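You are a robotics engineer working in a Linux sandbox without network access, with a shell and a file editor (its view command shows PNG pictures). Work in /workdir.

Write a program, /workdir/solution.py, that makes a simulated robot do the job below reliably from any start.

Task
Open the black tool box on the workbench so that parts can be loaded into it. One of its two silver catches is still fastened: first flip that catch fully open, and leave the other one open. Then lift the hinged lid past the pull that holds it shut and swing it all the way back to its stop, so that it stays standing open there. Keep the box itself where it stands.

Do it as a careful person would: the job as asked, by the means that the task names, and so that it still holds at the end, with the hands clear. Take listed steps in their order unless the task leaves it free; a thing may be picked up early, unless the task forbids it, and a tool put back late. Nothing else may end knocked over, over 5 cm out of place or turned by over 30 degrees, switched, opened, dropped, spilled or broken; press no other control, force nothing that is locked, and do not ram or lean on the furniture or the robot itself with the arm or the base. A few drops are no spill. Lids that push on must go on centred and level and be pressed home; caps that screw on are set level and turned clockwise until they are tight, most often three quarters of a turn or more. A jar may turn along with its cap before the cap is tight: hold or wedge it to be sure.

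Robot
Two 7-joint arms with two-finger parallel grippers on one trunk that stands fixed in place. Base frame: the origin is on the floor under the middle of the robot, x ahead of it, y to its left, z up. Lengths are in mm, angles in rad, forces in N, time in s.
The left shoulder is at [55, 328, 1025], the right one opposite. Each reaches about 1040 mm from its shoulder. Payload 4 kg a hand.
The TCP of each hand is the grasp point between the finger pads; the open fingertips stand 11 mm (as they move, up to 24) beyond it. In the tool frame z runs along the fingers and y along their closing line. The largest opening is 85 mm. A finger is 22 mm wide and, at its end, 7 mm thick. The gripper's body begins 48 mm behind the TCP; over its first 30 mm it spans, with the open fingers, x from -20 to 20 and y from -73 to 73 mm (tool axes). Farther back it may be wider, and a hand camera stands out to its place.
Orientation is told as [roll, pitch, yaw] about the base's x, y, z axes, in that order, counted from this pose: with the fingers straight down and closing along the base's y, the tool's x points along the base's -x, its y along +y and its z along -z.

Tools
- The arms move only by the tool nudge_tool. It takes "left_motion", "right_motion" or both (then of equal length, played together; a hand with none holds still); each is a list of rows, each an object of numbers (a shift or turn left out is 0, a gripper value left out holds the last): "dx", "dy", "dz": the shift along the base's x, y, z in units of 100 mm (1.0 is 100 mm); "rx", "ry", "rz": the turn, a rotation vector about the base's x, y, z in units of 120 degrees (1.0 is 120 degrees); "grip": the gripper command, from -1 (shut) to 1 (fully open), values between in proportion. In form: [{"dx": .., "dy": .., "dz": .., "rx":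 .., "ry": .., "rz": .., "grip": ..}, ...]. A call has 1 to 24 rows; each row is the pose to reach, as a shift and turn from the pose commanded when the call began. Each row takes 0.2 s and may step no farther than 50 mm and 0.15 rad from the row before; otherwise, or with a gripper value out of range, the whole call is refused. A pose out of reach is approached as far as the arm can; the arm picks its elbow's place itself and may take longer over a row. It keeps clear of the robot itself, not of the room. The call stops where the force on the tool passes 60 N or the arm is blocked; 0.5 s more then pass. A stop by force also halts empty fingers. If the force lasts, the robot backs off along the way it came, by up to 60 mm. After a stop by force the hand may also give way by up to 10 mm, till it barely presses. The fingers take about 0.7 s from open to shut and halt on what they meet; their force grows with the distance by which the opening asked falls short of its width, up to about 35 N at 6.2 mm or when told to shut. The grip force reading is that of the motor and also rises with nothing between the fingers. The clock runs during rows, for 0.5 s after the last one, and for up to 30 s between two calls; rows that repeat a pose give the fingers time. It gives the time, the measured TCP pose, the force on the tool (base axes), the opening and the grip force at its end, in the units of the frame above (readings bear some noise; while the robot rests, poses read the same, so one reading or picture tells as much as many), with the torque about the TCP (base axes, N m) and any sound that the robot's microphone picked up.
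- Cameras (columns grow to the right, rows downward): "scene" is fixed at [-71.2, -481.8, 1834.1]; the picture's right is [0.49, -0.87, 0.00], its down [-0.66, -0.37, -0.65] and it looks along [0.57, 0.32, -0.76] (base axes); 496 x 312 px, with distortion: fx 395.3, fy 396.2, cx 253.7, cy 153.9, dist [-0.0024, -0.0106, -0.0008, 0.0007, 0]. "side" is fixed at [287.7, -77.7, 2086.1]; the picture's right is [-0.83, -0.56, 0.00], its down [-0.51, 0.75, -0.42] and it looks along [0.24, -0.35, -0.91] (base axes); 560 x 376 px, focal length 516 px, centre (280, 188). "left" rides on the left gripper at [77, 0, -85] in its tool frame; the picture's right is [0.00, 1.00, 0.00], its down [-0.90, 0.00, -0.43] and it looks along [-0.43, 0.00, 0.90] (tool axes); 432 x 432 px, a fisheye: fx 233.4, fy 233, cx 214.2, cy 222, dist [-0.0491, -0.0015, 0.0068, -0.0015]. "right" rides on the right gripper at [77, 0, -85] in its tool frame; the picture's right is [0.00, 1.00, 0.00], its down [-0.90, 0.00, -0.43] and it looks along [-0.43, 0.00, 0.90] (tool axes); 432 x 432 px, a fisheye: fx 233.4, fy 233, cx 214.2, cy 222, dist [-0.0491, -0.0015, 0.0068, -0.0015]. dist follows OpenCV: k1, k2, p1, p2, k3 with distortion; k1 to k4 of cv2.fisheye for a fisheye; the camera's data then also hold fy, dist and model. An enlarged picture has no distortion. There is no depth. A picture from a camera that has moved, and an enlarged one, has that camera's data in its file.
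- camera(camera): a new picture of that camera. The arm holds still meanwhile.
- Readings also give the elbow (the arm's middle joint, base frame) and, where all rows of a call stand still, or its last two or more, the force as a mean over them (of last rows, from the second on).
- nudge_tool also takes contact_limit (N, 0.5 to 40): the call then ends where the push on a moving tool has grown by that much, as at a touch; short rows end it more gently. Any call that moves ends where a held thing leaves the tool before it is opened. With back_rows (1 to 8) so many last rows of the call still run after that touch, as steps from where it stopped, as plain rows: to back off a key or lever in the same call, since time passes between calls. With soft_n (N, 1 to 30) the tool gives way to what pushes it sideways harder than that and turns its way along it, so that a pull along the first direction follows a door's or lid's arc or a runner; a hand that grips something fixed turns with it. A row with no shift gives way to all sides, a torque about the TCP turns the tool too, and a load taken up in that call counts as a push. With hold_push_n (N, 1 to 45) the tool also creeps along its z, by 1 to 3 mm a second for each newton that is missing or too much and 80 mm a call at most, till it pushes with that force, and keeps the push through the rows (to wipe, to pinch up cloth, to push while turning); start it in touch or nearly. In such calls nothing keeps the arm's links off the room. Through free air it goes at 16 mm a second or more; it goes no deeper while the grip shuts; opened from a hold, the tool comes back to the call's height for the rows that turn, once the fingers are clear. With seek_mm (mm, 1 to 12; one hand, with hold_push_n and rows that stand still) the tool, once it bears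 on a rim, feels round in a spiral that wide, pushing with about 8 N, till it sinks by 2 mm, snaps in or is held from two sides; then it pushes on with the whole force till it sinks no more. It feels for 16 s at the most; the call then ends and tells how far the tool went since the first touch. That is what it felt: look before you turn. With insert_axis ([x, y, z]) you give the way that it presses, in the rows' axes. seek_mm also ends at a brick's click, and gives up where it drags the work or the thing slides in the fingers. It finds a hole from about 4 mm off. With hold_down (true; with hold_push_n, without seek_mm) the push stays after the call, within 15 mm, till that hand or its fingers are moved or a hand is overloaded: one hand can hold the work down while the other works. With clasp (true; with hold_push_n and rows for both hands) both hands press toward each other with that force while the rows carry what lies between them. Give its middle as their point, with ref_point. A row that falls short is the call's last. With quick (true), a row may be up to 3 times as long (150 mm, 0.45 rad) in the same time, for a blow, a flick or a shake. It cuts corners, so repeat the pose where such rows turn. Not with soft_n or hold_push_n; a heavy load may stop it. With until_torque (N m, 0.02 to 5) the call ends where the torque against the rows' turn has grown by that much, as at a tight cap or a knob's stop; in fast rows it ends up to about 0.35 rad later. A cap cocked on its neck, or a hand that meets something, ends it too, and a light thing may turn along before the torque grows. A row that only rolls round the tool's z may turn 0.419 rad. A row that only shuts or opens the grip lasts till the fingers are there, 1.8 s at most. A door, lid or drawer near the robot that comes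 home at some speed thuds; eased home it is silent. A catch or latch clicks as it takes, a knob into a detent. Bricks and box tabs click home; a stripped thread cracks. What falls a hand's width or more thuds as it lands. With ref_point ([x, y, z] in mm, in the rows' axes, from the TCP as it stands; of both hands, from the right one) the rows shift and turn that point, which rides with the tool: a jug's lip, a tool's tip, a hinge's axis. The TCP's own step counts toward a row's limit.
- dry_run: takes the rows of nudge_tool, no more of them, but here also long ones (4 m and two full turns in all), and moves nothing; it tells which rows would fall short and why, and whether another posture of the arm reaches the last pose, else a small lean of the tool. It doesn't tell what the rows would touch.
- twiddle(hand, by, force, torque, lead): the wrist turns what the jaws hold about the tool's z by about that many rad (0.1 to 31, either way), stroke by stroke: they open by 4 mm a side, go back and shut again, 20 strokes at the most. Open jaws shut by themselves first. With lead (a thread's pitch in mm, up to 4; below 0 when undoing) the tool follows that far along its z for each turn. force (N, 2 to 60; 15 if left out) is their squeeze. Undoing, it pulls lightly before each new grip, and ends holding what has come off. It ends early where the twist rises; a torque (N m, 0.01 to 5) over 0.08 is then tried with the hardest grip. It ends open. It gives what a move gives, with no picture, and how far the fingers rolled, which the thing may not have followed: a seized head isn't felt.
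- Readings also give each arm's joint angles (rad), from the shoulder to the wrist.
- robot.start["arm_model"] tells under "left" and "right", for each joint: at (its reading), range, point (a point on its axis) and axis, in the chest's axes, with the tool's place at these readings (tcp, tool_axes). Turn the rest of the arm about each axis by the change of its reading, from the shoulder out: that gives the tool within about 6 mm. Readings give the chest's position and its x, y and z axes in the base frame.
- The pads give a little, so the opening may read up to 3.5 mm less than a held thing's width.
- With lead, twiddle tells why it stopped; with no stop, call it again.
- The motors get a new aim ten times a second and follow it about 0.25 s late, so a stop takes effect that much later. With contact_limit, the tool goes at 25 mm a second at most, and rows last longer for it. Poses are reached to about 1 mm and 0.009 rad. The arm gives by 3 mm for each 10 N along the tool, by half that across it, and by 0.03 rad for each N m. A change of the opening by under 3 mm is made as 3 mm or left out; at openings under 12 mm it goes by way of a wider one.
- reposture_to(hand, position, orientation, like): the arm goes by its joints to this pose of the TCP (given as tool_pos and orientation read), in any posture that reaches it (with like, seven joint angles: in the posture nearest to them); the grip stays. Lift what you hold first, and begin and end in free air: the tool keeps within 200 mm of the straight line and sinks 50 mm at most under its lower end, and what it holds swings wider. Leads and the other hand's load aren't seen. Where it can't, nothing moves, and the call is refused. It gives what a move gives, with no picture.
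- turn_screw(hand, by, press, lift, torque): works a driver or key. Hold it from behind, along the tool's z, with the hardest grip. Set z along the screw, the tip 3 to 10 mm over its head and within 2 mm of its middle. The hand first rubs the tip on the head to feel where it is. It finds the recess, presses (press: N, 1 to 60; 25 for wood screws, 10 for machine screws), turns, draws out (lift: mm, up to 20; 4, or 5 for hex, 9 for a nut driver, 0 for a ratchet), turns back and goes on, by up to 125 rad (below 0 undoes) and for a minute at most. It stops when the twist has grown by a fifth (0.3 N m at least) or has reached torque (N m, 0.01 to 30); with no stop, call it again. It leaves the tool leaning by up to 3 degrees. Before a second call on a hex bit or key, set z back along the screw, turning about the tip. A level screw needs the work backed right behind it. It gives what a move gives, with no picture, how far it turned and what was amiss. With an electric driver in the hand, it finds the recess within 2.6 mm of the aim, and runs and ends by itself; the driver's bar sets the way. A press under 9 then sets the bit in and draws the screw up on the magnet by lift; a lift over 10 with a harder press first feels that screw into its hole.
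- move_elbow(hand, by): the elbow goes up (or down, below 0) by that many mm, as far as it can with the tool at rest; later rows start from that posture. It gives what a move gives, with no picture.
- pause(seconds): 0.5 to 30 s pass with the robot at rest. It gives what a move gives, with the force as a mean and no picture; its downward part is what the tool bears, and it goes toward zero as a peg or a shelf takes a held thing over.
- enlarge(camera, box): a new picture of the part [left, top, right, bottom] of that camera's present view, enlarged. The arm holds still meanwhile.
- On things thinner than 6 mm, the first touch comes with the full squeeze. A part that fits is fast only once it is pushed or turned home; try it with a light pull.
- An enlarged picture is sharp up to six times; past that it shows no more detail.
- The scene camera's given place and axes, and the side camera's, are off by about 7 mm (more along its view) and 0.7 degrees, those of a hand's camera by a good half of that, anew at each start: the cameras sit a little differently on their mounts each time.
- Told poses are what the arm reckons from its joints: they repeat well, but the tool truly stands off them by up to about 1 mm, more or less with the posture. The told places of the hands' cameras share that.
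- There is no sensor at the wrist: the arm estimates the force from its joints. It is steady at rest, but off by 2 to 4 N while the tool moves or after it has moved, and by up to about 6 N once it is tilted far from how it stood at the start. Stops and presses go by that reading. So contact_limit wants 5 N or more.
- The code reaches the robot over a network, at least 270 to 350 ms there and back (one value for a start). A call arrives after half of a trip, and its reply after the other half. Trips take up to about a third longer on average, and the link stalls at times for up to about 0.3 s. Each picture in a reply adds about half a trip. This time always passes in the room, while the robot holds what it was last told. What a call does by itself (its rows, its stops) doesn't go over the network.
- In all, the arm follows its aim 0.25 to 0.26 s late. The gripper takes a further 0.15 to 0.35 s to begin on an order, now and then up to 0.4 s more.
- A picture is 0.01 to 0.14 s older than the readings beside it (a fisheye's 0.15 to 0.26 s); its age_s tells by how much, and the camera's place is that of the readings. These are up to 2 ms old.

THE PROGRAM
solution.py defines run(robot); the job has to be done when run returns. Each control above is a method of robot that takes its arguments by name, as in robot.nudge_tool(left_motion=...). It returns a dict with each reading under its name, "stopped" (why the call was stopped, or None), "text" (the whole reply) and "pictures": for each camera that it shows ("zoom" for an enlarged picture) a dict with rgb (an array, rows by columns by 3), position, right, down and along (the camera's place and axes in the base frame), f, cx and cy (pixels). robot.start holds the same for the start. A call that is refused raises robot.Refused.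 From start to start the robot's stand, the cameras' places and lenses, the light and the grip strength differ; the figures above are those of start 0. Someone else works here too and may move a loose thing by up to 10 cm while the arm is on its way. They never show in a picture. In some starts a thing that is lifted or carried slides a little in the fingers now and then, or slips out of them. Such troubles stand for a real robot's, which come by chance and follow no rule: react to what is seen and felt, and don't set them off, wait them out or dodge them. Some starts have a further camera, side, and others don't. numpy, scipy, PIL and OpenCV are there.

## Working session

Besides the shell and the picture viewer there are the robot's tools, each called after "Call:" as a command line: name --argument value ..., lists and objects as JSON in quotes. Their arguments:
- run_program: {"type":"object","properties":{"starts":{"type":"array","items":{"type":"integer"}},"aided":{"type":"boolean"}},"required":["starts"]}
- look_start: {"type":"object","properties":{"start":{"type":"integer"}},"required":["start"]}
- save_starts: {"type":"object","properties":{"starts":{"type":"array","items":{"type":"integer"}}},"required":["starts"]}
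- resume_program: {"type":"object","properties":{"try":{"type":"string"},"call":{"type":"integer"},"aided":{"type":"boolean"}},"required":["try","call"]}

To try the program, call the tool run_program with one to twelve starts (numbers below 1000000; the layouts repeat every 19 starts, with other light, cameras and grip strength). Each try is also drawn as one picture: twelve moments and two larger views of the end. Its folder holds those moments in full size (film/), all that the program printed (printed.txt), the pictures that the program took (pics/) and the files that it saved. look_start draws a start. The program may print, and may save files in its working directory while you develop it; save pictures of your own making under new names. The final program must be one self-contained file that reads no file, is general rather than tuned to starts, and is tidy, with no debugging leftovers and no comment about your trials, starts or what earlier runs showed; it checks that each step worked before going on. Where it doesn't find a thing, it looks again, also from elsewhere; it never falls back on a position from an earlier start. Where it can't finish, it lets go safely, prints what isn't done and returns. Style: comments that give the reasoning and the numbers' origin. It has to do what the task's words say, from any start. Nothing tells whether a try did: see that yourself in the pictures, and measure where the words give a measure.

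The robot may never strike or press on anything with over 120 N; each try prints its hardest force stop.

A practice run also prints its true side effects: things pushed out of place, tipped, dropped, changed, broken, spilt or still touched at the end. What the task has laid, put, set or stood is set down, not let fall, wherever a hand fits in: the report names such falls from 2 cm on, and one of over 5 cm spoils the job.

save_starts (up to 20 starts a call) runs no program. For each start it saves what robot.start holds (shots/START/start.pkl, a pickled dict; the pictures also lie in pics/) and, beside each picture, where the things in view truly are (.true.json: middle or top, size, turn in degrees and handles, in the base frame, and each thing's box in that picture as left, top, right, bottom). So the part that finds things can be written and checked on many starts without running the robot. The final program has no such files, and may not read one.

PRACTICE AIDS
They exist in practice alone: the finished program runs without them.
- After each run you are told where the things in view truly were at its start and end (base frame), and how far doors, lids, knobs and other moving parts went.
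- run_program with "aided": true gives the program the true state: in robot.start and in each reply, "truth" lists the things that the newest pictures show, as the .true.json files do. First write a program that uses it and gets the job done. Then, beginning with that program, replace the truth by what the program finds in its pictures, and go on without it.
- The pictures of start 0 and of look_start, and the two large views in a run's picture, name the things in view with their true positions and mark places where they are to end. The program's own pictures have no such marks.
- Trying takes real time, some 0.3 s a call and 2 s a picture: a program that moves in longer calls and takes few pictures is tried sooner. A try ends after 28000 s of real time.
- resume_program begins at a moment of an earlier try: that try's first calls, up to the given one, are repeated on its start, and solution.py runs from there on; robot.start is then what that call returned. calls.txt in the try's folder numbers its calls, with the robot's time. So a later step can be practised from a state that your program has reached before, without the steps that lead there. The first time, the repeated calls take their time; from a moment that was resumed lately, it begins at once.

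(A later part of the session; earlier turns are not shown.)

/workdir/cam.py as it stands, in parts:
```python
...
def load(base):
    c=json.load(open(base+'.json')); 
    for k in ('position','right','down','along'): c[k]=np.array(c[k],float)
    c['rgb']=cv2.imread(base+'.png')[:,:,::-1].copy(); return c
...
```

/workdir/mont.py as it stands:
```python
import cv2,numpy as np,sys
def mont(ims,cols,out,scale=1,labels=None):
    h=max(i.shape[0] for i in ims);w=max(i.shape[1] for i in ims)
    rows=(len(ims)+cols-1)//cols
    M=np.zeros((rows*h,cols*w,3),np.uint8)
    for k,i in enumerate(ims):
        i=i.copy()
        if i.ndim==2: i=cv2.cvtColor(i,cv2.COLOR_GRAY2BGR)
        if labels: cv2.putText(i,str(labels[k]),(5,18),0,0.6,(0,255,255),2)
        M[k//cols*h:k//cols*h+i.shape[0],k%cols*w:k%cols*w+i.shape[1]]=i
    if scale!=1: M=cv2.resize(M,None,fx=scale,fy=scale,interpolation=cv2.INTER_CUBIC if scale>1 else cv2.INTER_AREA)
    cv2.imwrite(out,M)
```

Call:
run_program --starts '[0,1,2]' --aided true

```text
start 0: the program ran to its end; ended at 146 s after 73 calls; force stops 0; side effects: none; picture: runs/008_start0/film.png
truly, at the start (base frame, mm): tool box right catch middle [489.0, -572.0, 953.0], turned to -0.0 degrees (shut 0.0, open 90.0); tool box lid middle [599.0, -460.0, 970.0], turned to -0.0 degrees (shut 0.0, open 105.0); glue bottle cap middle [410.0, 350.0, 960.0], turned 90.0 degrees; wood glue bottle middle [410.0, 350.0, 875.0], turned 90.0 degrees; wood scrap middle [454.0, 228.0, 808.0], turned 150.0 degrees; steel parts dish middle [470.0, 215.0, 816.0], turned 180.0 degrees; wood scrap middle [488.0, 227.0, 808.0], turned -160.0 degrees; wood scrap middle [455.0, 200.0, 808.0], turned -175.0 degrees; glue dish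 middle [540.0, 330.0, 813.0], turned 180.0 degrees; wood scrap middle [484.0, 199.0, 809.0], turned -105.0 degrees; hand brush middle [525.0, 100.0, 839.0], turned 180.0 degrees; tool box left catch middle [436.0, -348.0, 901.0], turned to 90.0 degrees (shut 0.0, open 90.0); glue cup middle [615.0, 370.0, 825.0], turned 180.0 degrees; drill direction switch middle [474.0, -44.0, 964.0], slid to 4.0 (shut -4.0, open 4.0); cordless drill middle [481.0, -40.0, 936.0], turned 0.0 degrees; drill trigger middle [502.0, -40.0, 952.0], slid to -0.0 (shut 0.0, open 9.0)
truly, at the end (base frame, mm): tool box right catch middle [439.0, -572.0, 901.0], turned to 90.0 degrees (shut 0.0, open 90.0); tool box lid middle [777.0, -461.0, 1020.0], turned to 105.0 degrees (shut 0.0, open 105.0); tool box left catch middle [439.0, -348.0, 901.0], turned to 90.0 degrees (shut 0.0, open 90.0); drill direction switch middle [474.0, -44.0, 964.0], slid to 4.0 (shut -4.0, open 4.0); cordless drill middle [481.0, -40.0, 936.0], turned 0.0 degrees; drill chuck middle [577.0, -40.0, 996.0], turned to -0.0 degrees (shut 0.0, open 360.0); tool box middle [602.0, -460.0, 865.0], turned -90.0 degrees; drill battery middle [480.0, -40.0, 823.0], turned 0.0 degrees; hardboard blank middle [655.0, -486.0, 802.0], turned 180.0 degrees; short compass strip middle [662.0, -708.0, 807.0], turned 172.0 degrees; hand brush middle [525.0, 100.0, 839.0], turned 180.0 degrees
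truly, parts that move: tool box right catch turns from 0 (shut) to 90 (open) degrees: -0 at the start, -0 to 90 on the way, 90 at the end; tool box lid turns from 0 (shut) to 105 (open) degrees: -0 at the start, -0 to 105 on the way, 105 at the end; tool box left catch turns from 0 (shut) to 90 (open) degrees: 90 at the start, 90 to 90 on the way, 90 at the end; drill direction switch slides from -4 (shut) to 4 (open) mm: 4 at the start, 4 to 4 on the way, 4 at the end; drill trigger slides from 0 (shut) to 9 (open) mm: -0 at the start, -0 to -0 on the way, -0 at the end; spare bar clamp release tab turns from 0 (shut) to 18 (open) degrees: -0 at the start, -0 to -0 on the way, -0 at the end; drill chuck turns from 0 (shut) to 360 (open) degrees: -0 at the start, -0 to -0 on the way, -0 at the end
.3  0. ] F [-5.  -1.7 -2.1] gap 0.0  C=90.0 LC=90.0 L=-0.0 moved=[-1. -1.  0.] yaw=0.0 
ajar left t 86.9 err [-0.1  0.1 -0.7] F [-4.2 -3.  -2.7] gap 0.0  C=90.0 LC=90.0 L=12.3 moved=[-1. -1.  0.] yaw=0.0 
near right t 91.0 err [ 0.6  0.2 -0.3] F [ 0.6 -3.4 -0.3] gap 85.1  C=90.0 LC=90.0 L=12.4 moved=[-1. -1.  0.] yaw=0.0 
inside right t 94.3 err [-0.2  0.3  0.1] F [ 0.1 -2.4 -0.1] gap 85.1  C=90.0 LC=90.0 L=12.4 moved=[-1. -1.  0.] yaw=0.0 
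take right t 97.0 err [-0.3  0.1 -0.6] F [-0.5 -1.6 -5.1] gap 85.1  C=90.0 LC=90.0 L=17.8 moved=[-1. -1.  0.] yaw=0.0 
park left t 104.3 err [ 0.1  0.5 -0.2] F [-3.7 -2.9 -0.8] gap 85.1  C=90.0 LC=90.0 L=17.8 moved=[-1.  0.  0.] yaw=0.0 
swing right t 107.6 err [-0.2  0.1 -0.5] F [-0.9 -2.  -2.6] gap 85.1  C=90.0 LC=90.0 L=29.9 moved=[-1.  0.  0.] yaw=0.0 
swing right t 109.6 err [0.3 0.1 0. ] F [-0.3 -1.1 -3.2] gap 85.1  C=90.0 LC=90.0 L=42.2 moved=[-1.  0.  0.] yaw=0.0 
swing right t 111.8 err [ 0.4  0.1 -0.1] F [-0.7 -2.3 -2.6] gap 85.1  C=90.0 LC=90.0 L=54.2 moved=[-1.  0.  0.] yaw=0.0 
swing right t 113.9 err [-0.1  0.5 -0.2] F [-0.9 -2.4 -2.3] gap 85.1  C=90.0 LC=90.0 L=63.8 moved=[-1.  0.  0.] yaw=0.0 
swing right t 115.9 err [ 0.4 -0.1  0.1] F [ 0.2  0.1 -0.9] gap 85.1  C=90.0 LC=90.0 L=68.5 moved=[-1.  0.  0.] yaw=0.0 
free right t 117.8 err [-0.1  0.1  0.3] F [ 1.4 -0.5  0.2] gap 85.1  C=90.0 LC=90.0 L=68.5 moved=[-1.  0.  0.] yaw=0.0 
astride right t 122.3 err [0.2 0.2 0.6] F [ 0.4 -3.7 -2. ] gap 85.1  C=90.0 LC=90.0 L=68.5 moved=[-1.  0.  0.] yaw=0.0 
g20 right t 125.7 err [0.  0.1 0.6] F [ 0.4 -3.7 -2. ] gap 19.5  C=90.0 LC=90.0 L=68.5 moved=[-1.  0.  0.] yaw=0.0 
pinch right t 128.6 err [ 0.4  0.  -0.8] F [ 3.3 -2.5 -2.3] gap 4.0  C=90.0 LC=90.0 L=68.5 moved=[-1. -1.  0.] yaw=0.0 
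carry right t 130.7 err [ 0.3 -1.  -0.2] F [  1.   -4.5 -12.2] gap 4.0  C=90.0 LC=90.0 L=76.9 moved=[-2. -2.  0.] yaw=-0.6 
carry right t 132.8 err [-0.3 -0.3 -0.5] F [  0.5  -2.1 -11.9] gap 4.0  C=90.0 LC=90.0 L=86.4 moved=[-3.  0.  0.] yaw=-0.6 
carry right t 134.9 err [-0.5  0.1 -0.4] F [ -0.5  -3.1 -12.8] gap 4.0  C=90.0 LC=90.0 L=95.4 moved=[-2.  0.  0.] yaw=0.0 
carry right t 137.0 err [-0.6 -0.1  0. ] F [ -2.1  -1.5 -10.6] gap 4.0  C=90.0 LC=90.0 L=103.4 moved=[ 2. -1.  0.] yaw=0.0 
released right t 139.8 err [-0.3  0.3 -0.4] F [ 1.2 -2.4  0.5] gap 39.9  C=90.0 LC=90.0 L=105.0 moved=[ 2. -1.  0.] yaw=0.0 
clear right t 144.4 err [0.2 0.3 0. ] F [ 2.2 -1.6 -0.9] gap 85.1  C=90.0 LC=90.0 L=105.0 moved=[ 2. -1.  0.] yaw=0.0

start 1: the program ran to its end; ended at 137 s after 73 calls; force stops 0; side effects: none; picture: runs/008_start1/film.png
truly, at the start (base frame, mm): tool box right catch middle [821.0, -58.0, 953.0], turned to -0.0 degrees (shut 0.0, open 90.0); tool box lid middle [820.0, 98.0, 970.0], turned to -0.0 degrees (shut 0.0, open 105.0); drill direction switch middle [437.0, 304.0, 964.0], slid to 4.0 (shut -4.0, open 4.0); cordless drill middle [439.0, 312.0, 936.0], turned 45.0 degrees; drill trigger middle [454.0, 327.0, 952.0], slid to -0.0 (shut 0.0, open 9.0); drill chuck middle [507.0, 380.0, 996.0], turned to -0.0 degrees (shut 0.0, open 360.0)
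truly, at the end (base frame, mm): tool box right catch middle [782.0, -93.0, 901.0], turned to 90.0 degrees (shut 0.0, open 90.0); tool box lid middle [946.0, 223.0, 1020.0], turned to 105.0 degrees (shut 0.0, open 105.0); drill chuck middle [507.0, 380.0, 996.0], turned to -0.0 degrees (shut 0.0, open 360.0); tool box left catch middle [626.0, 67.0, 901.0], turned to 90.0 degrees (shut 0.0, open 90.0); third batten screw middle [686.0, 332.0, 828.0], turned to 1440.0 degrees (shut 0.0, open 1800.0); drill trigger middle [454.0, 327.0, 952.0], slid to -0.0 (shut 0.0, open 9.0); drill direction switch middle [437.0, 304.0, 964.0], slid to 4.0 (shut -4.0, open 4.0); tool box middle [821.0, 101.0, 865.0], turned -46.0 degrees; second batten screw middle [757.0, 403.0, 828.0], turned to 1440.0 degrees (shut 0.0, open 1800.0); cordless drill middle [439.0, 312.0, 936.0], turned 45.0 degrees; stop batten middle [721.0, 368.0, 809.0], turned -135.0 degrees; aluminium ruler middle [1022.0, -194.0, 801.0], turned -132.0 degrees; short video lamp middle [638.0, -680.0, 793.0], turned -135.0 degrees; hardboard blank middle [877.0, 119.0, 802.0], turned -135.0 degrees
truly, parts that move: tool box right catch turns from 0 (shut) to 90 (open) degrees: -0 at the start, -0 to 90 on the way, 90 at the end; tool box lid turns from 0 (shut) to 105 (open) degrees: -0 at the start, -0 to 105 on the way, 105 at the end; drill direction switch slides from -4 (shut) to 4 (open) mm: 4 at the start, 4 to 4 on the way, 4 at the end; drill trigger slides from 0 (shut) to 9 (open) mm: -0 at the start, -0 to -0 on the way, -0 at the end; drill chuck turns from 0 (shut) to 360 (open) degrees: -0 at the start, -0 to -0 on the way, -0 at the end; tool box left catch turns from 0 (shut) to 90 (open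) degrees: 90 at the start, 90 to 90 on the way, 90 at the end; spare bar clamp release tab turns from 0 (shut) to 18 (open) degrees: -0 at the start, -0 to -0 on the way, -0 at the end; fourth batten screw turns from 0 (shut) to 1800 (open) degrees: -0 at the start, -0 to -0 on the way, -0 at the end
ed=[-0.7 -0.7  0. ] yaw=-0.4 
ajar right t 80.7 err [ 0.1  0.2 -0.9] F [-0.8 -2.7 -4.1] gap 0.0  C=90.0 LC=90.0 L=12.1 moved=[-0.7 -0.7  0. ] yaw=-0.4 
near left t 84.4 err [ 0.5  0.1 -0.6] F [-2.7  0.3 -0.8] gap 85.3  C=90.0 LC=90.0 L=12.2 moved=[-0.7 -0.7  0. ] yaw=-0.4 
inside left t 87.6 err [ 0.1  0.4 -0.6] F [-3.9 -0.9 -2.3] gap 85.3  C=90.0 LC=90.0 L=12.2 moved=[-0.7 -0.7  0. ] yaw=-0.4 
take left t 90.3 err [-0.4 -0.1 -0.5] F [-4.4  0.8 -6.6] gap 85.3  C=90.0 LC=90.0 L=18.2 moved=[-0.7 -0.7  0. ] yaw=-0.4 
park right t 97.0 err [0.3 0.1 0.2] F [ 1.  -2.8 -0.5] gap 85.3  C=90.0 LC=90.0 L=18.2 moved=[-0.7 -0.7  0. ] yaw=-0.4 
swing left t 100.0 err [-0.  -0.   0.1] F [-4.4 -0.7 -7.5] gap 85.3  C=90.0 LC=90.0 L=30.4 moved=[-0.7 -0.7  0. ] yaw=-0.4 
swing left t 102.0 err [ 0.   0.4 -0.2] F [-5.4 -1.6 -4.5] gap 85.3  C=90.0 LC=90.0 L=42.3 moved=[-0.7 -0.7  0. ] yaw=-0.4 
swing left t 104.0 err [ 0.2  0.1 -0.3] F [-3.5  0.9 -3.4] gap 85.3  C=90.0 LC=90.0 L=54.5 moved=[-0.7 -0.7  0. ] yaw=-0.4 
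swing left t 106.1 err [0.1 0.2 0.2] F [-3.5 -0.1 -4. ] gap 85.3  C=90.0 LC=90.0 L=64.3 moved=[-0.7 -0.7  0. ] yaw=-0.4 
swing left t 108.1 err [ 0.2  0.2 -0.1] F [-4.5 -0.6 -3.8] gap 85.3  C=90.0 LC=90.0 L=68.7 moved=[-0.7 -0.7  0. ] yaw=-0.4 
free left t 110.0 err [ 0.1  0.5 -0.9] F [-2.8 -0.2 -2.9] gap 85.3  C=90.0 LC=90.0 L=68.7 moved=[-0.7 -0.7  0. ] yaw=-0.4 
astride left t 114.2 err [0.2 0.1 0.8] F [-4.6  0.6 -2.6] gap 85.3  C=90.0 LC=90.0 L=68.7 moved=[-0.7 -0.7  0. ] yaw=-0.4 
g20 left t 117.0 err [0.  0.2 0.6] F [-4.7  0.7 -2.6] gap 20.4  C=90.0 LC=90.0 L=68.7 moved=[-0.7 -0.7  0. ] yaw=-0.4 
pinch left t 119.5 err [ 0.   0.6 -0.6] F [-2.7  0.6 -4.4] gap 4.1  C=90.0 LC=90.0 L=69.4 moved=[-2.1  0.7  0. ] yaw=0.0 
carry left t 122.4 err [ 0.7  0.3 -0.3] F [ -4.1   0.6 -12. ] gap 4.3  C=90.0 LC=90.0 L=77.3 moved=[-2.8  0.   0. ] yaw=0.0 
carry left t 124.5 err [-0.3 -0.1 -0.9] F [ -5.6  -1.1 -12.7] gap 4.3  C=90.0 LC=90.0 L=86.3 moved=[-2.1 -0.7  0. ] yaw=0.0 
carry left t 126.5 err [-0.5 -0.3 -0.5] F [ -4.6  -0.1 -13.5] gap 4.1  C=90.0 LC=90.0 L=94.9 moved=[-0.7 -0.7  0. ] yaw=-0.4 
carry left t 128.5 err [-0.9  0.3 -0.9] F [ -6.3  -1.3 -12.3] gap 4.1  C=90.0 LC=90.0 L=103.4 moved=[ 1.4 -0.   0. ] yaw=-0.4 
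released left t 130.6 err [-0.5 -0.2  0.7] F [-3.3  0.4 -1.7] gap 40.0  C=90.0 LC=90.0 L=105.0 moved=[ 2.1 -0.7  0. ] yaw=-0.8 
clear left t 135.1 err [-0.1  0.1  0.6] F [-2.4 -0.4 -1.2] gap 85.3  C=90.0 LC=90.0 L=105.0 moved=[ 2.1 -0.7  0. ] yaw=-0.8

start 2: the program ran to its end; ended at 136 s after 73 calls; force stops 0; side effects: none; picture: runs/008_start2/film.png
truly, at the start (base frame, mm): tool box right catch middle [857.0, -23.0, 953.0], turned to -0.0 degrees (shut 0.0, open 90.0); tool box lid middle [855.0, 134.0, 970.0], turned to -0.0 degrees (shut 0.0, open 105.0); drill direction switch middle [473.0, 340.0, 964.0], slid to 4.0 (shut -4.0, open 4.0); cordless drill middle [474.0, 347.0, 936.0], turned 45.0 degrees; drill trigger middle [490.0, 362.0, 952.0], slid to -0.0 (shut 0.0, open 9.0); drill chuck middle [542.0, 415.0, 996.0], turned to -0.0 degrees (shut 0.0, open 360.0)
truly, at the end (base frame, mm): tool box right catch middle [817.0, -61.0, 901.0], turned to 90.0 degrees (shut 0.0, open 90.0); tool box lid middle [979.0, 256.0, 1020.0], turned to 105.0 degrees (shut 0.0, open 105.0); drill chuck middle [542.0, 415.0, 996.0], turned to -0.0 degrees (shut 0.0, open 360.0); tool box left catch middle [659.0, 98.0, 901.0], turned to 90.0 degrees (shut 0.0, open 90.0); third batten screw middle [721.0, 368.0, 828.0], turned to 1440.0 degrees (shut 0.0, open 1800.0); drill trigger middle [490.0, 362.0, 952.0], slid to -0.0 (shut 0.0, open 9.0); drill direction switch middle [473.0, 340.0, 964.0], slid to 4.0 (shut -4.0, open 4.0); tool box middle [854.0, 133.0, 865.0], turned -45.0 degrees; cordless drill middle [474.0, 347.0, 936.0], turned 45.0 degrees; stop batten middle [757.0, 403.0, 809.0], turned -135.0 degrees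; aluminium ruler middle [1057.0, -159.0, 801.0], turned -132.0 degrees; short video lamp middle [673.0, -645.0, 793.0], turned -135.0 degrees; hardboard blank middle [913.0, 155.0, 802.0], turned -135.0 degrees
truly, parts that move: tool box right catch turns from 0 (shut) to 90 (open) degrees: -0 at the start, -0 to 90 on the way, 90 at the end; tool box lid turns from 0 (shut) to 105 (open) degrees: -0 at the start, -0 to 105 on the way, 105 at the end; drill direction switch slides from -4 (shut) to 4 (open) mm: 4 at the start, 4 to 4 on the way, 4 at the end; drill trigger slides from 0 (shut) to 9 (open) mm: -0 at the start, -0 to -0 on the way, -0 at the end; drill chuck turns from 0 (shut) to 360 (open) degrees: -0 at the start, -0 to -0 on the way, -0 at the end; tool box left catch turns from 0 (shut) to 90 (open) degrees: 90 at the start, 90 to 90 on the way, 90 at the end; spare bar clamp release tab turns from 0 (shut) to 18 (open) degrees: -0 at the start, -0 to -0 on the way, -0 at the end; fourth batten screw turns from 0 (shut) to 1800 (open) degrees: -0 at the start, -0 to -0 on the way, -0 at the end
C=90.0 LC=90.0 L=-0.0 moved=[-1.4  0.   0. ] yaw=-0.4 
ajar right t 80.2 err [0.3 0.  0.5] F [-1.6 -1.6 -2.5] gap 0.0  C=90.0 LC=90.0 L=12.5 moved=[-1.4  0.   0. ] yaw=-0.4 
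near left t 84.1 err [0.5 0.2 0.1] F [-0.3 -1.  -1.3] gap 85.0  C=90.0 LC=90.0 L=12.3 moved=[-1.4  0.   0. ] yaw=-0.4 
inside left t 87.3 err [ 0.1  0.  -0.1] F [-2.5  0.  -1.2] gap 85.0  C=90.0 LC=90.0 L=12.2 moved=[-1.4  0.   0. ] yaw=-0.4 
take left t 90.0 err [ 0.1  0.1 -0.3] F [-4.7  0.  -2.9] gap 85.0  C=90.0 LC=90.0 L=17.6 moved=[-1.4  0.   0. ] yaw=-0.4 
park right t 96.8 err [-0.3  0.  -0.3] F [-0.8 -1.3  0.1] gap 85.0  C=90.0 LC=90.0 L=17.5 moved=[-1.4  0.   0. ] yaw=-0.4 
swing left t 99.9 err [-0.1 -0.  -0.2] F [-1.3  0.8 -3.5] gap 85.0  C=90.0 LC=90.0 L=29.6 moved=[-1.4  0.   0. ] yaw=-0.4 
swing left t 102.0 err [-0.3 -0.1 -0.6] F [-1.3  0.6 -2.3] gap 85.0  C=90.0 LC=90.0 L=41.6 moved=[-1.4  0.   0. ] yaw=-0.4 
swing left t 104.0 err [ 0.4  0.4 -0. ] F [-0.4  0.1 -2.7] gap 85.0  C=90.0 LC=90.0 L=53.8 moved=[-1.4  0.   0. ] yaw=-0.4 
swing left t 106.0 err [0.4 0.2 0.2] F [-2.1  1.4 -1.6] gap 85.0  C=90.0 LC=90.0 L=63.3 moved=[-1.4  0.   0. ] yaw=-0.4 
swing left t 108.1 err [ 0.  -0.4  0.3] F [-1.3  1.3 -3. ] gap 85.0  C=90.0 LC=90.0 L=67.8 moved=[-1.4  0.   0. ] yaw=-0.4 
free left t 110.0 err [-0.  -0.3  0. ] F [-0.1  0.2  0.1] gap 85.0  C=90.0 LC=90.0 L=67.8 moved=[-1.4  0.   0. ] yaw=-0.4 
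astride left t 114.2 err [ 0.5 -0.1  0.2] F [ 1.1 -0.1 -3.4] gap 85.0  C=90.0 LC=90.0 L=67.8 moved=[-1.4  0.   0. ] yaw=-0.4 
g20 left t 117.0 err [ 0.4  0.1 -0.3] F [ 0.8 -1.5 -2.9] gap 19.5  C=90.0 LC=90.0 L=67.8 moved=[-1.4  0.   0. ] yaw=-0.4 
pinch left t 119.1 err [0.1 0.1 0.2] F [ 1.1 -2.  -2.6] gap 3.9  C=90.0 LC=90.0 L=67.8 moved=[-1.4  0.   0. ] yaw=-0.4 
carry left t 121.1 err [-0.4  0.   0.3] F [-1.9  0.1 -2.3] gap 3.9  C=90.0 LC=90.0 L=75.5 moved=[-1.4  0.   0. ] yaw=-0.4 
carry left t 123.2 err [1.  0.3 0.3] F [ 0.2 -1.3 -0.9] gap 3.9  C=90.0 LC=90.0 L=85.2 moved=[-1.4  0.   0. ] yaw=-0.4 
carry left t 125.3 err [0.2 0.4 0.6] F [1.6 0.8 0.8] gap 3.9  C=90.0 LC=90.0 L=94.5 moved=[-1.4  0.   0. ] yaw=-0.4 
carry left t 127.5 err [0.2 0.6 0.4] F [1.4 1.4 1.6] gap 3.9  C=90.0 LC=90.0 L=104.0 moved=[-1.4  0.   0. ] yaw=-0.4 
released left t 129.5 err [-0.  -0.1  0.2] F [ 0.2  0.9 -0.4] gap 40.2  C=90.0 LC=90.0 L=105.0 moved=[-1.4  0.   0. ] yaw=-0.4 
clear left t 134.1 err [-0.3 -0.2  0.2] F [-1.6  0.6 -1.5] gap 85.0  C=90.0 LC=90.0 L=105.0 moved=[-1.4  0.   0. ] yaw=-0.4
```

View /workdir/runs/008_start0/film.png

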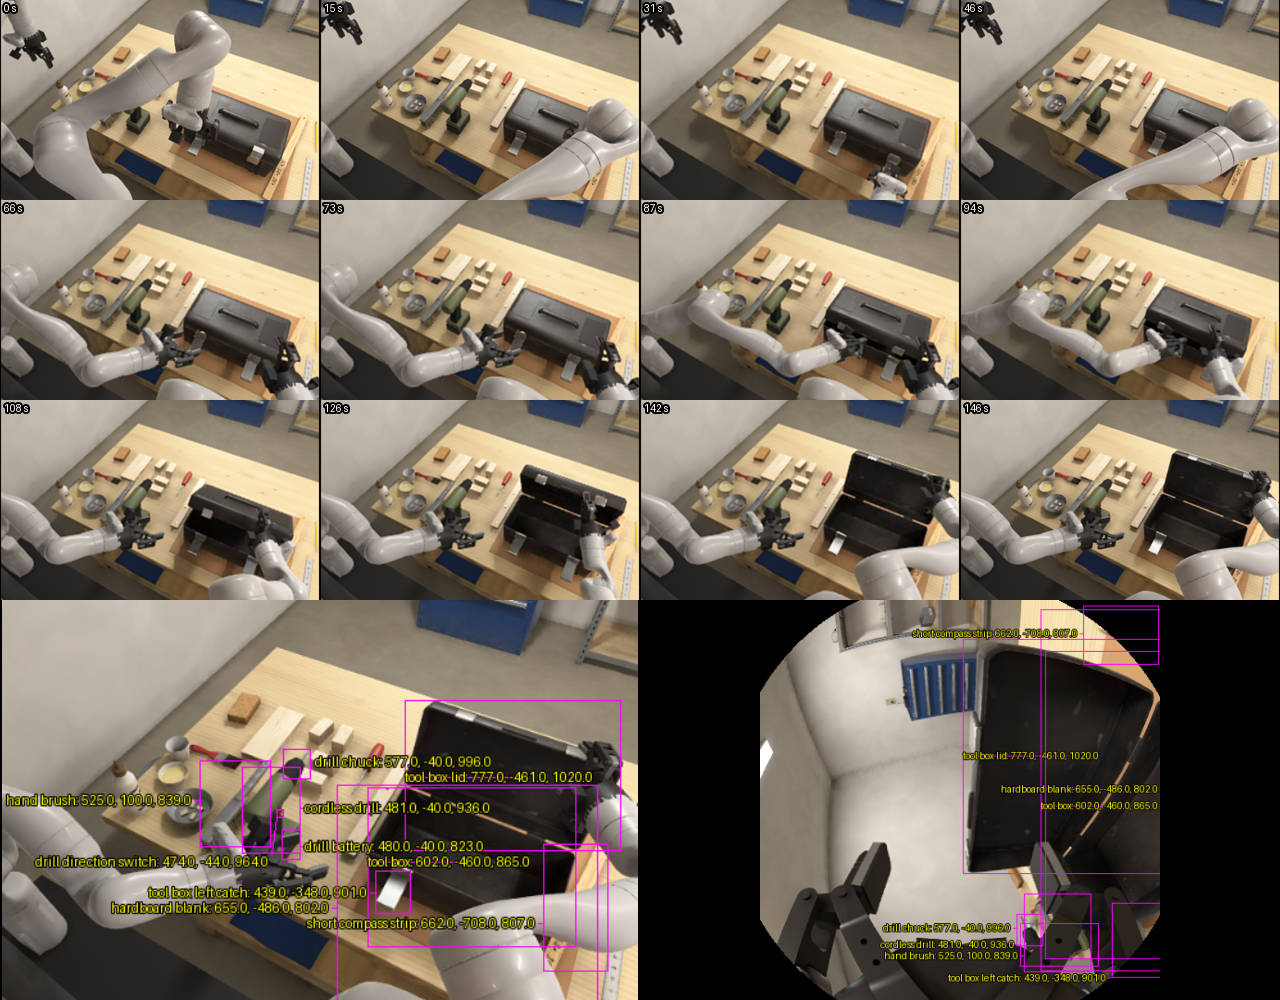

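```bash
cd /workdir && for s in 0 1 2; do head -14 runs/008_start$s/printed.txt; ls runs/008_start$s; done; cat runs/008_start0/calls.txt | cut -c1-150 | head -30
```

```text
catch right 5.066283967051837
far right t 13.6 err [-0.   0.   0.1] F [ 0.2 -1.  -0.5] gap 85.1  C=-0.0 LC=90.0 L=-0.0 moved=[0. 0. 0.] yaw=0.0 
grasp right t 22.9 err [ 0.3 -0.3 -0.5] F [ 0.3 -0.1 -0.6] gap 60.4  C=-0.0 LC=90.0 L=-0.0 moved=[0. 0. 0.] yaw=0.0 
pinch right t 24.9 err [ 0.1 -0.1 -0. ] F [ 0.7  0.1 -0.3] gap 39.9  C=0.0 LC=90.0 L=-0.0 moved=[0. 0. 0.] yaw=0.0 
arc right t 34.1 err [1.4 0.5 3.4] F [2.5 0.  8.4] gap 39.9  C=90.0 LC=90.0 L=-0.0 moved=[-1. -1.  0.] yaw=0.0 
clear right t 41.0 err [-0.6  0.1 -0.5] F [ 2.1 -1.5 -3.1] gap 85.1  C=90.0 LC=90.0 L=-0.0 moved=[-1. -1.  0.] yaw=0.0 
lifter left 2.997470800429577 carrier 2.6790859719908533 62 0.4363323129985824
far right t 53.2 err [-0.6  0.1  0.4] F [ 0.8 -2.6 -1.5] gap 85.1  C=90.0 LC=90.0 L=-0.0 moved=[-1. -1.  0.] yaw=0.0 
far left t 66.0 err [-0.2 -0.1  0.6] F [-3.5 -3.9  0.7] gap 85.1  C=90.0 LC=90.0 L=-0.0 moved=[-1. -1.  0.] yaw=0.0 
under left t 83.2 err [ 0.2 -0.3  0. ] F [-5.  -1.7 -2.1] gap 0.0  C=90.0 LC=90.0 L=-0.0 moved=[-1. -1.  0.] yaw=0.0 
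ajar left t 86.9 err [-0.1  0.1 -0.7] F [-4.2 -3.  -2.7] gap 0.0  C=90.0 LC=90.0 L=12.3 moved=[-1. -1.  0.] yaw=0.0 
near right t 91.0 err [ 0.6  0.2 -0.3] F [ 0.6 -3.4 -0.3] gap 85.1  C=90.0 LC=90.0 L=12.4 moved=[-1. -1.  0.] yaw=0.0 
inside right t 94.3 err [-0.2  0.3  0.1] F [ 0.1 -2.4 -0.1] gap 85.1  C=90.0 LC=90.0 L=12.4 moved=[-1. -1.  0.] yaw=0.0 
take right t 97.0 err [-0.3  0.1 -0.6] F [-0.5 -1.6 -5.1] gap 85.1  C=90.0 LC=90.0 L=17.8 moved=[-1. -1.  0.] yaw=0.0 
calls.txt
dump.pkl
film
film.png
pics
printed.txt
solution.py
catch right 2.6641814457192567
far right t 8.2 err [ 0.  -0.9 -0.6] F [ 1.3 -1.6  0.1] gap 85.3  C=-0.0 LC=90.0 L=-0.0 moved=[0. 0. 0.] yaw=0.0 
grasp right t 17.1 err [-0.1 -0.3 -0.6] F [-0.9 -0.4  0.3] gap 60.1  C=-0.0 LC=90.0 L=-0.0 moved=[0. 0. 0.] yaw=0.0 
pinch right t 19.2 err [-0.3 -0.4 -0. ] F [-1.6  0.8  0.4] gap 40.0  C=0.0 LC=90.0 L=-0.0 moved=[0. 0. 0.] yaw=0.0 
arc right t 28.3 err [1.7 0.1 6. ] F [ 2.7 -1.1  7.4] gap 40.0  C=90.0 LC=90.0 L=-0.0 moved=[-0.7 -0.7  0. ] yaw=-0.4 
clear right t 35.2 err [-0.4 -0.1  0.4] F [ 0.1 -2.7 -0.2] gap 85.3  C=90.0 LC=90.0 L=-0.0 moved=[-0.7 -0.7  0. ] yaw=-0.4 
lifter right 1.265652691629196 carrier 3.569212659642795 160 0.0
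far right t 47.2 err [0.2 0.1 0.3] F [-0.4 -1.7 -1.1] gap 85.3  C=90.0 LC=90.0 L=-0.0 moved=[-0.7 -0.7  0. ] yaw=-0.4 
far left t 61.1 err [-0.2 -0.2 -0.2] F [-1.6  0.1 -2.6] gap 85.3  C=90.0 LC=90.0 L=-0.0 moved=[-0.7 -0.7  0. ] yaw=-0.4 
under right t 77.0 err [ 0.6  0.4 -0.2] F [ 0.4 -3.5  0.1] gap 0.0  C=90.0 LC=90.0 L=-0.0 moved=[-0.7 -0.7  0. ] yaw=-0.4 
ajar right t 80.7 err [ 0.1  0.2 -0.9] F [-0.8 -2.7 -4.1] gap 0.0  C=90.0 LC=90.0 L=12.1 moved=[-0.7 -0.7  0. ] yaw=-0.4 
near left t 84.4 err [ 0.5  0.1 -0.6] F [-2.7  0.3 -0.8] gap 85.3  C=90.0 LC=90.0 L=12.2 moved=[-0.7 -0.7  0. ] yaw=-0.4 
inside left t 87.6 err [ 0.1  0.4 -0.6] F [-3.9 -0.9 -2.3] gap 85.3  C=90.0 LC=90.0 L=12.2 moved=[-0.7 -0.7  0. ] yaw=-0.4 
take left t 90.3 err [-0.4 -0.1 -0.5] F [-4.4  0.8 -6.6] gap 85.3  C=90.0 LC=90.0 L=18.2 moved=[-0.7 -0.7  0. ] yaw=-0.4 
calls.txt
dump.pkl
film
film.png
pics
printed.txt
solution.py
catch right 3.0949759112535697
far right t 7.7 err [-0.2 -0.4  0. ] F [ 0.2 -1.1  0.1] gap 85.0  C=-0.0 LC=90.0 L=-0.0 moved=[0. 0. 0.] yaw=0.0 
grasp right t 16.9 err [-0.3 -0.6 -0.2] F [ 0.1 -1.6  1.4] gap 60.5  C=-0.0 LC=90.0 L=-0.0 moved=[0. 0. 0.] yaw=0.0 
pinch right t 19.0 err [ 0.   0.1 -0.3] F [-0.2 -1.5  1.3] gap 40.2  C=0.0 LC=90.0 L=-0.0 moved=[0. 0. 0.] yaw=0.0 
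arc right t 28.2 err [3.7 0.5 9.7] F [ 3.9 -2.9 12. ] gap 40.2  C=90.0 LC=90.0 L=-0.0 moved=[-1.4  0.   0. ] yaw=-0.4 
clear right t 34.9 err [-0.1 -0.2 -0.4] F [-1.  -2.8 -0.1] gap 85.0  C=90.0 LC=90.0 L=-0.0 moved=[-1.4  0.   0. ] yaw=-0.4 
lifter right 1.287132560915624 carrier 3.36940978023235 160 0.0
far right t 46.0 err [-0.2 -0.2 -0.4] F [ 0.4 -1.3 -0.1] gap 85.0  C=90.0 LC=90.0 L=-0.0 moved=[-1.4  0.   0. ] yaw=-0.4 
far left t 60.8 err [ 0.2 -0.1  0.2] F [-0.7 -1.3 -1.8] gap 85.0  C=90.0 LC=90.0 L=-0.0 moved=[-1.4  0.   0. ] yaw=-0.4 
under right t 76.6 err [ 0.6  0.4 -0.8] F [-0.4 -1.9  1.1] gap 0.0  C=90.0 LC=90.0 L=-0.0 moved=[-1.4  0.   0. ] yaw=-0.4 
ajar right t 80.2 err [0.3 0.  0.5] F [-1.6 -1.6 -2.5] gap 0.0  C=90.0 LC=90.0 L=12.5 moved=[-1.4  0.   0. ] yaw=-0.4 
near left t 84.1 err [0.5 0.2 0.1] F [-0.3 -1.  -1.3] gap 85.0  C=90.0 LC=90.0 L=12.3 moved=[-1.4  0.   0. ] yaw=-0.4 
inside left t 87.3 err [ 0.1  0.  -0.1] F [-2.5  0.  -1.2] gap 85.0  C=90.0 LC=90.0 L=12.2 moved=[-1.4  0.   0. ] yaw=-0.4 
take left t 90.0 err [ 0.1  0.1 -0.3] F [-4.7  0.  -2.9] gap 85.0  C=90.0 LC=90.0 L=17.6 moved=[-1.4  0.   0. ] yaw=-0.4 
calls.txt
dump.pkl
film
film.png
pics
printed.txt
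solution.py
1 1.8 s nudge_tool
2 2.9 s nudge_tool
3 13.6 s reposture_to
4 14.0 s camera
5 14.6 s camera
6 16.4 s nudge_tool
7 16.8 s camera
8 18.5 s nudge_tool
9 18.8 s camera
10 20.9 s nudge_tool
11 22.9 s nudge_tool
12 24.9 s nudge_tool
13 30.6 s nudge_tool
14 34.1 s nudge_tool
15 36.6 s nudge_tool
16 38.9 s nudge_tool
17 41.0 s nudge_tool
18 41.4 s camera
19 43.5 s nudge_tool
20 43.9 s camera
21 45.5 s nudge_tool
22 45.9 s camera
23 46.5 s camera
24 53.2 s reposture_to
25 66.0 s reposture_to
26 66.4 s camera
27 66.9 s camera
28 67.7 s camera
29 70.3 s nudge_tool
30 70.7 s camera
```

```bash
cd /workdir && cat > vd.py <<'E'
import pickle,sys,cv2,numpy as np
from mont import mont
D=pickle.load(open(sys.argv[1]+'/dump.pkl','rb'))
ims=[];lab=[]
for d in D:
    if d['cam'] in ('left','right'):
        ims.append(d['reply']['pictures'][d['cam']]['rgb'][:,:,::-1]); lab.append(d['tag']+' '+d['cam'][0])
print(len(ims))
mont(ims[:12],4,'v/a.png',1,lab[:12]); mont(ims[12:],4,'v/b.png',1,lab[12:])
E
python3 vd.py runs/008_start1; python3 -c "
import pickle
D=pickle.load(open('/workdir/runs/008_start1/dump.pkl','rb'))
p=D[1]['reply']['pictures']; print({k:{a:(b if a!='rgb' else b.shape) for a,b in v.items()} for k,v in p.items()}); print(D[1]['reply'].keys())"
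```

```text
21
{'right': {'position': array([ 746.4, -132.2, 1257.3]), 'right': array([ 0.7076, -0.7067,  0.0026]), 'down': array([-0.6969, -0.6985, -0.1622]), 'along': array([ 0.1164,  0.1129, -0.9868]), 'f': 233.4, 'cx': 214.2, 'cy': 222.0, 'fy': 233.0, 'dist': array([-0.0491, -0.0015,  0.0068, -0.0015]), 'model': 'fisheye', 'age_s': 0.187, 'rgb': (432, 432, 3)}}
dict_keys(['stopped', 'text', 'taken', 'truth', 'pictures'])
```

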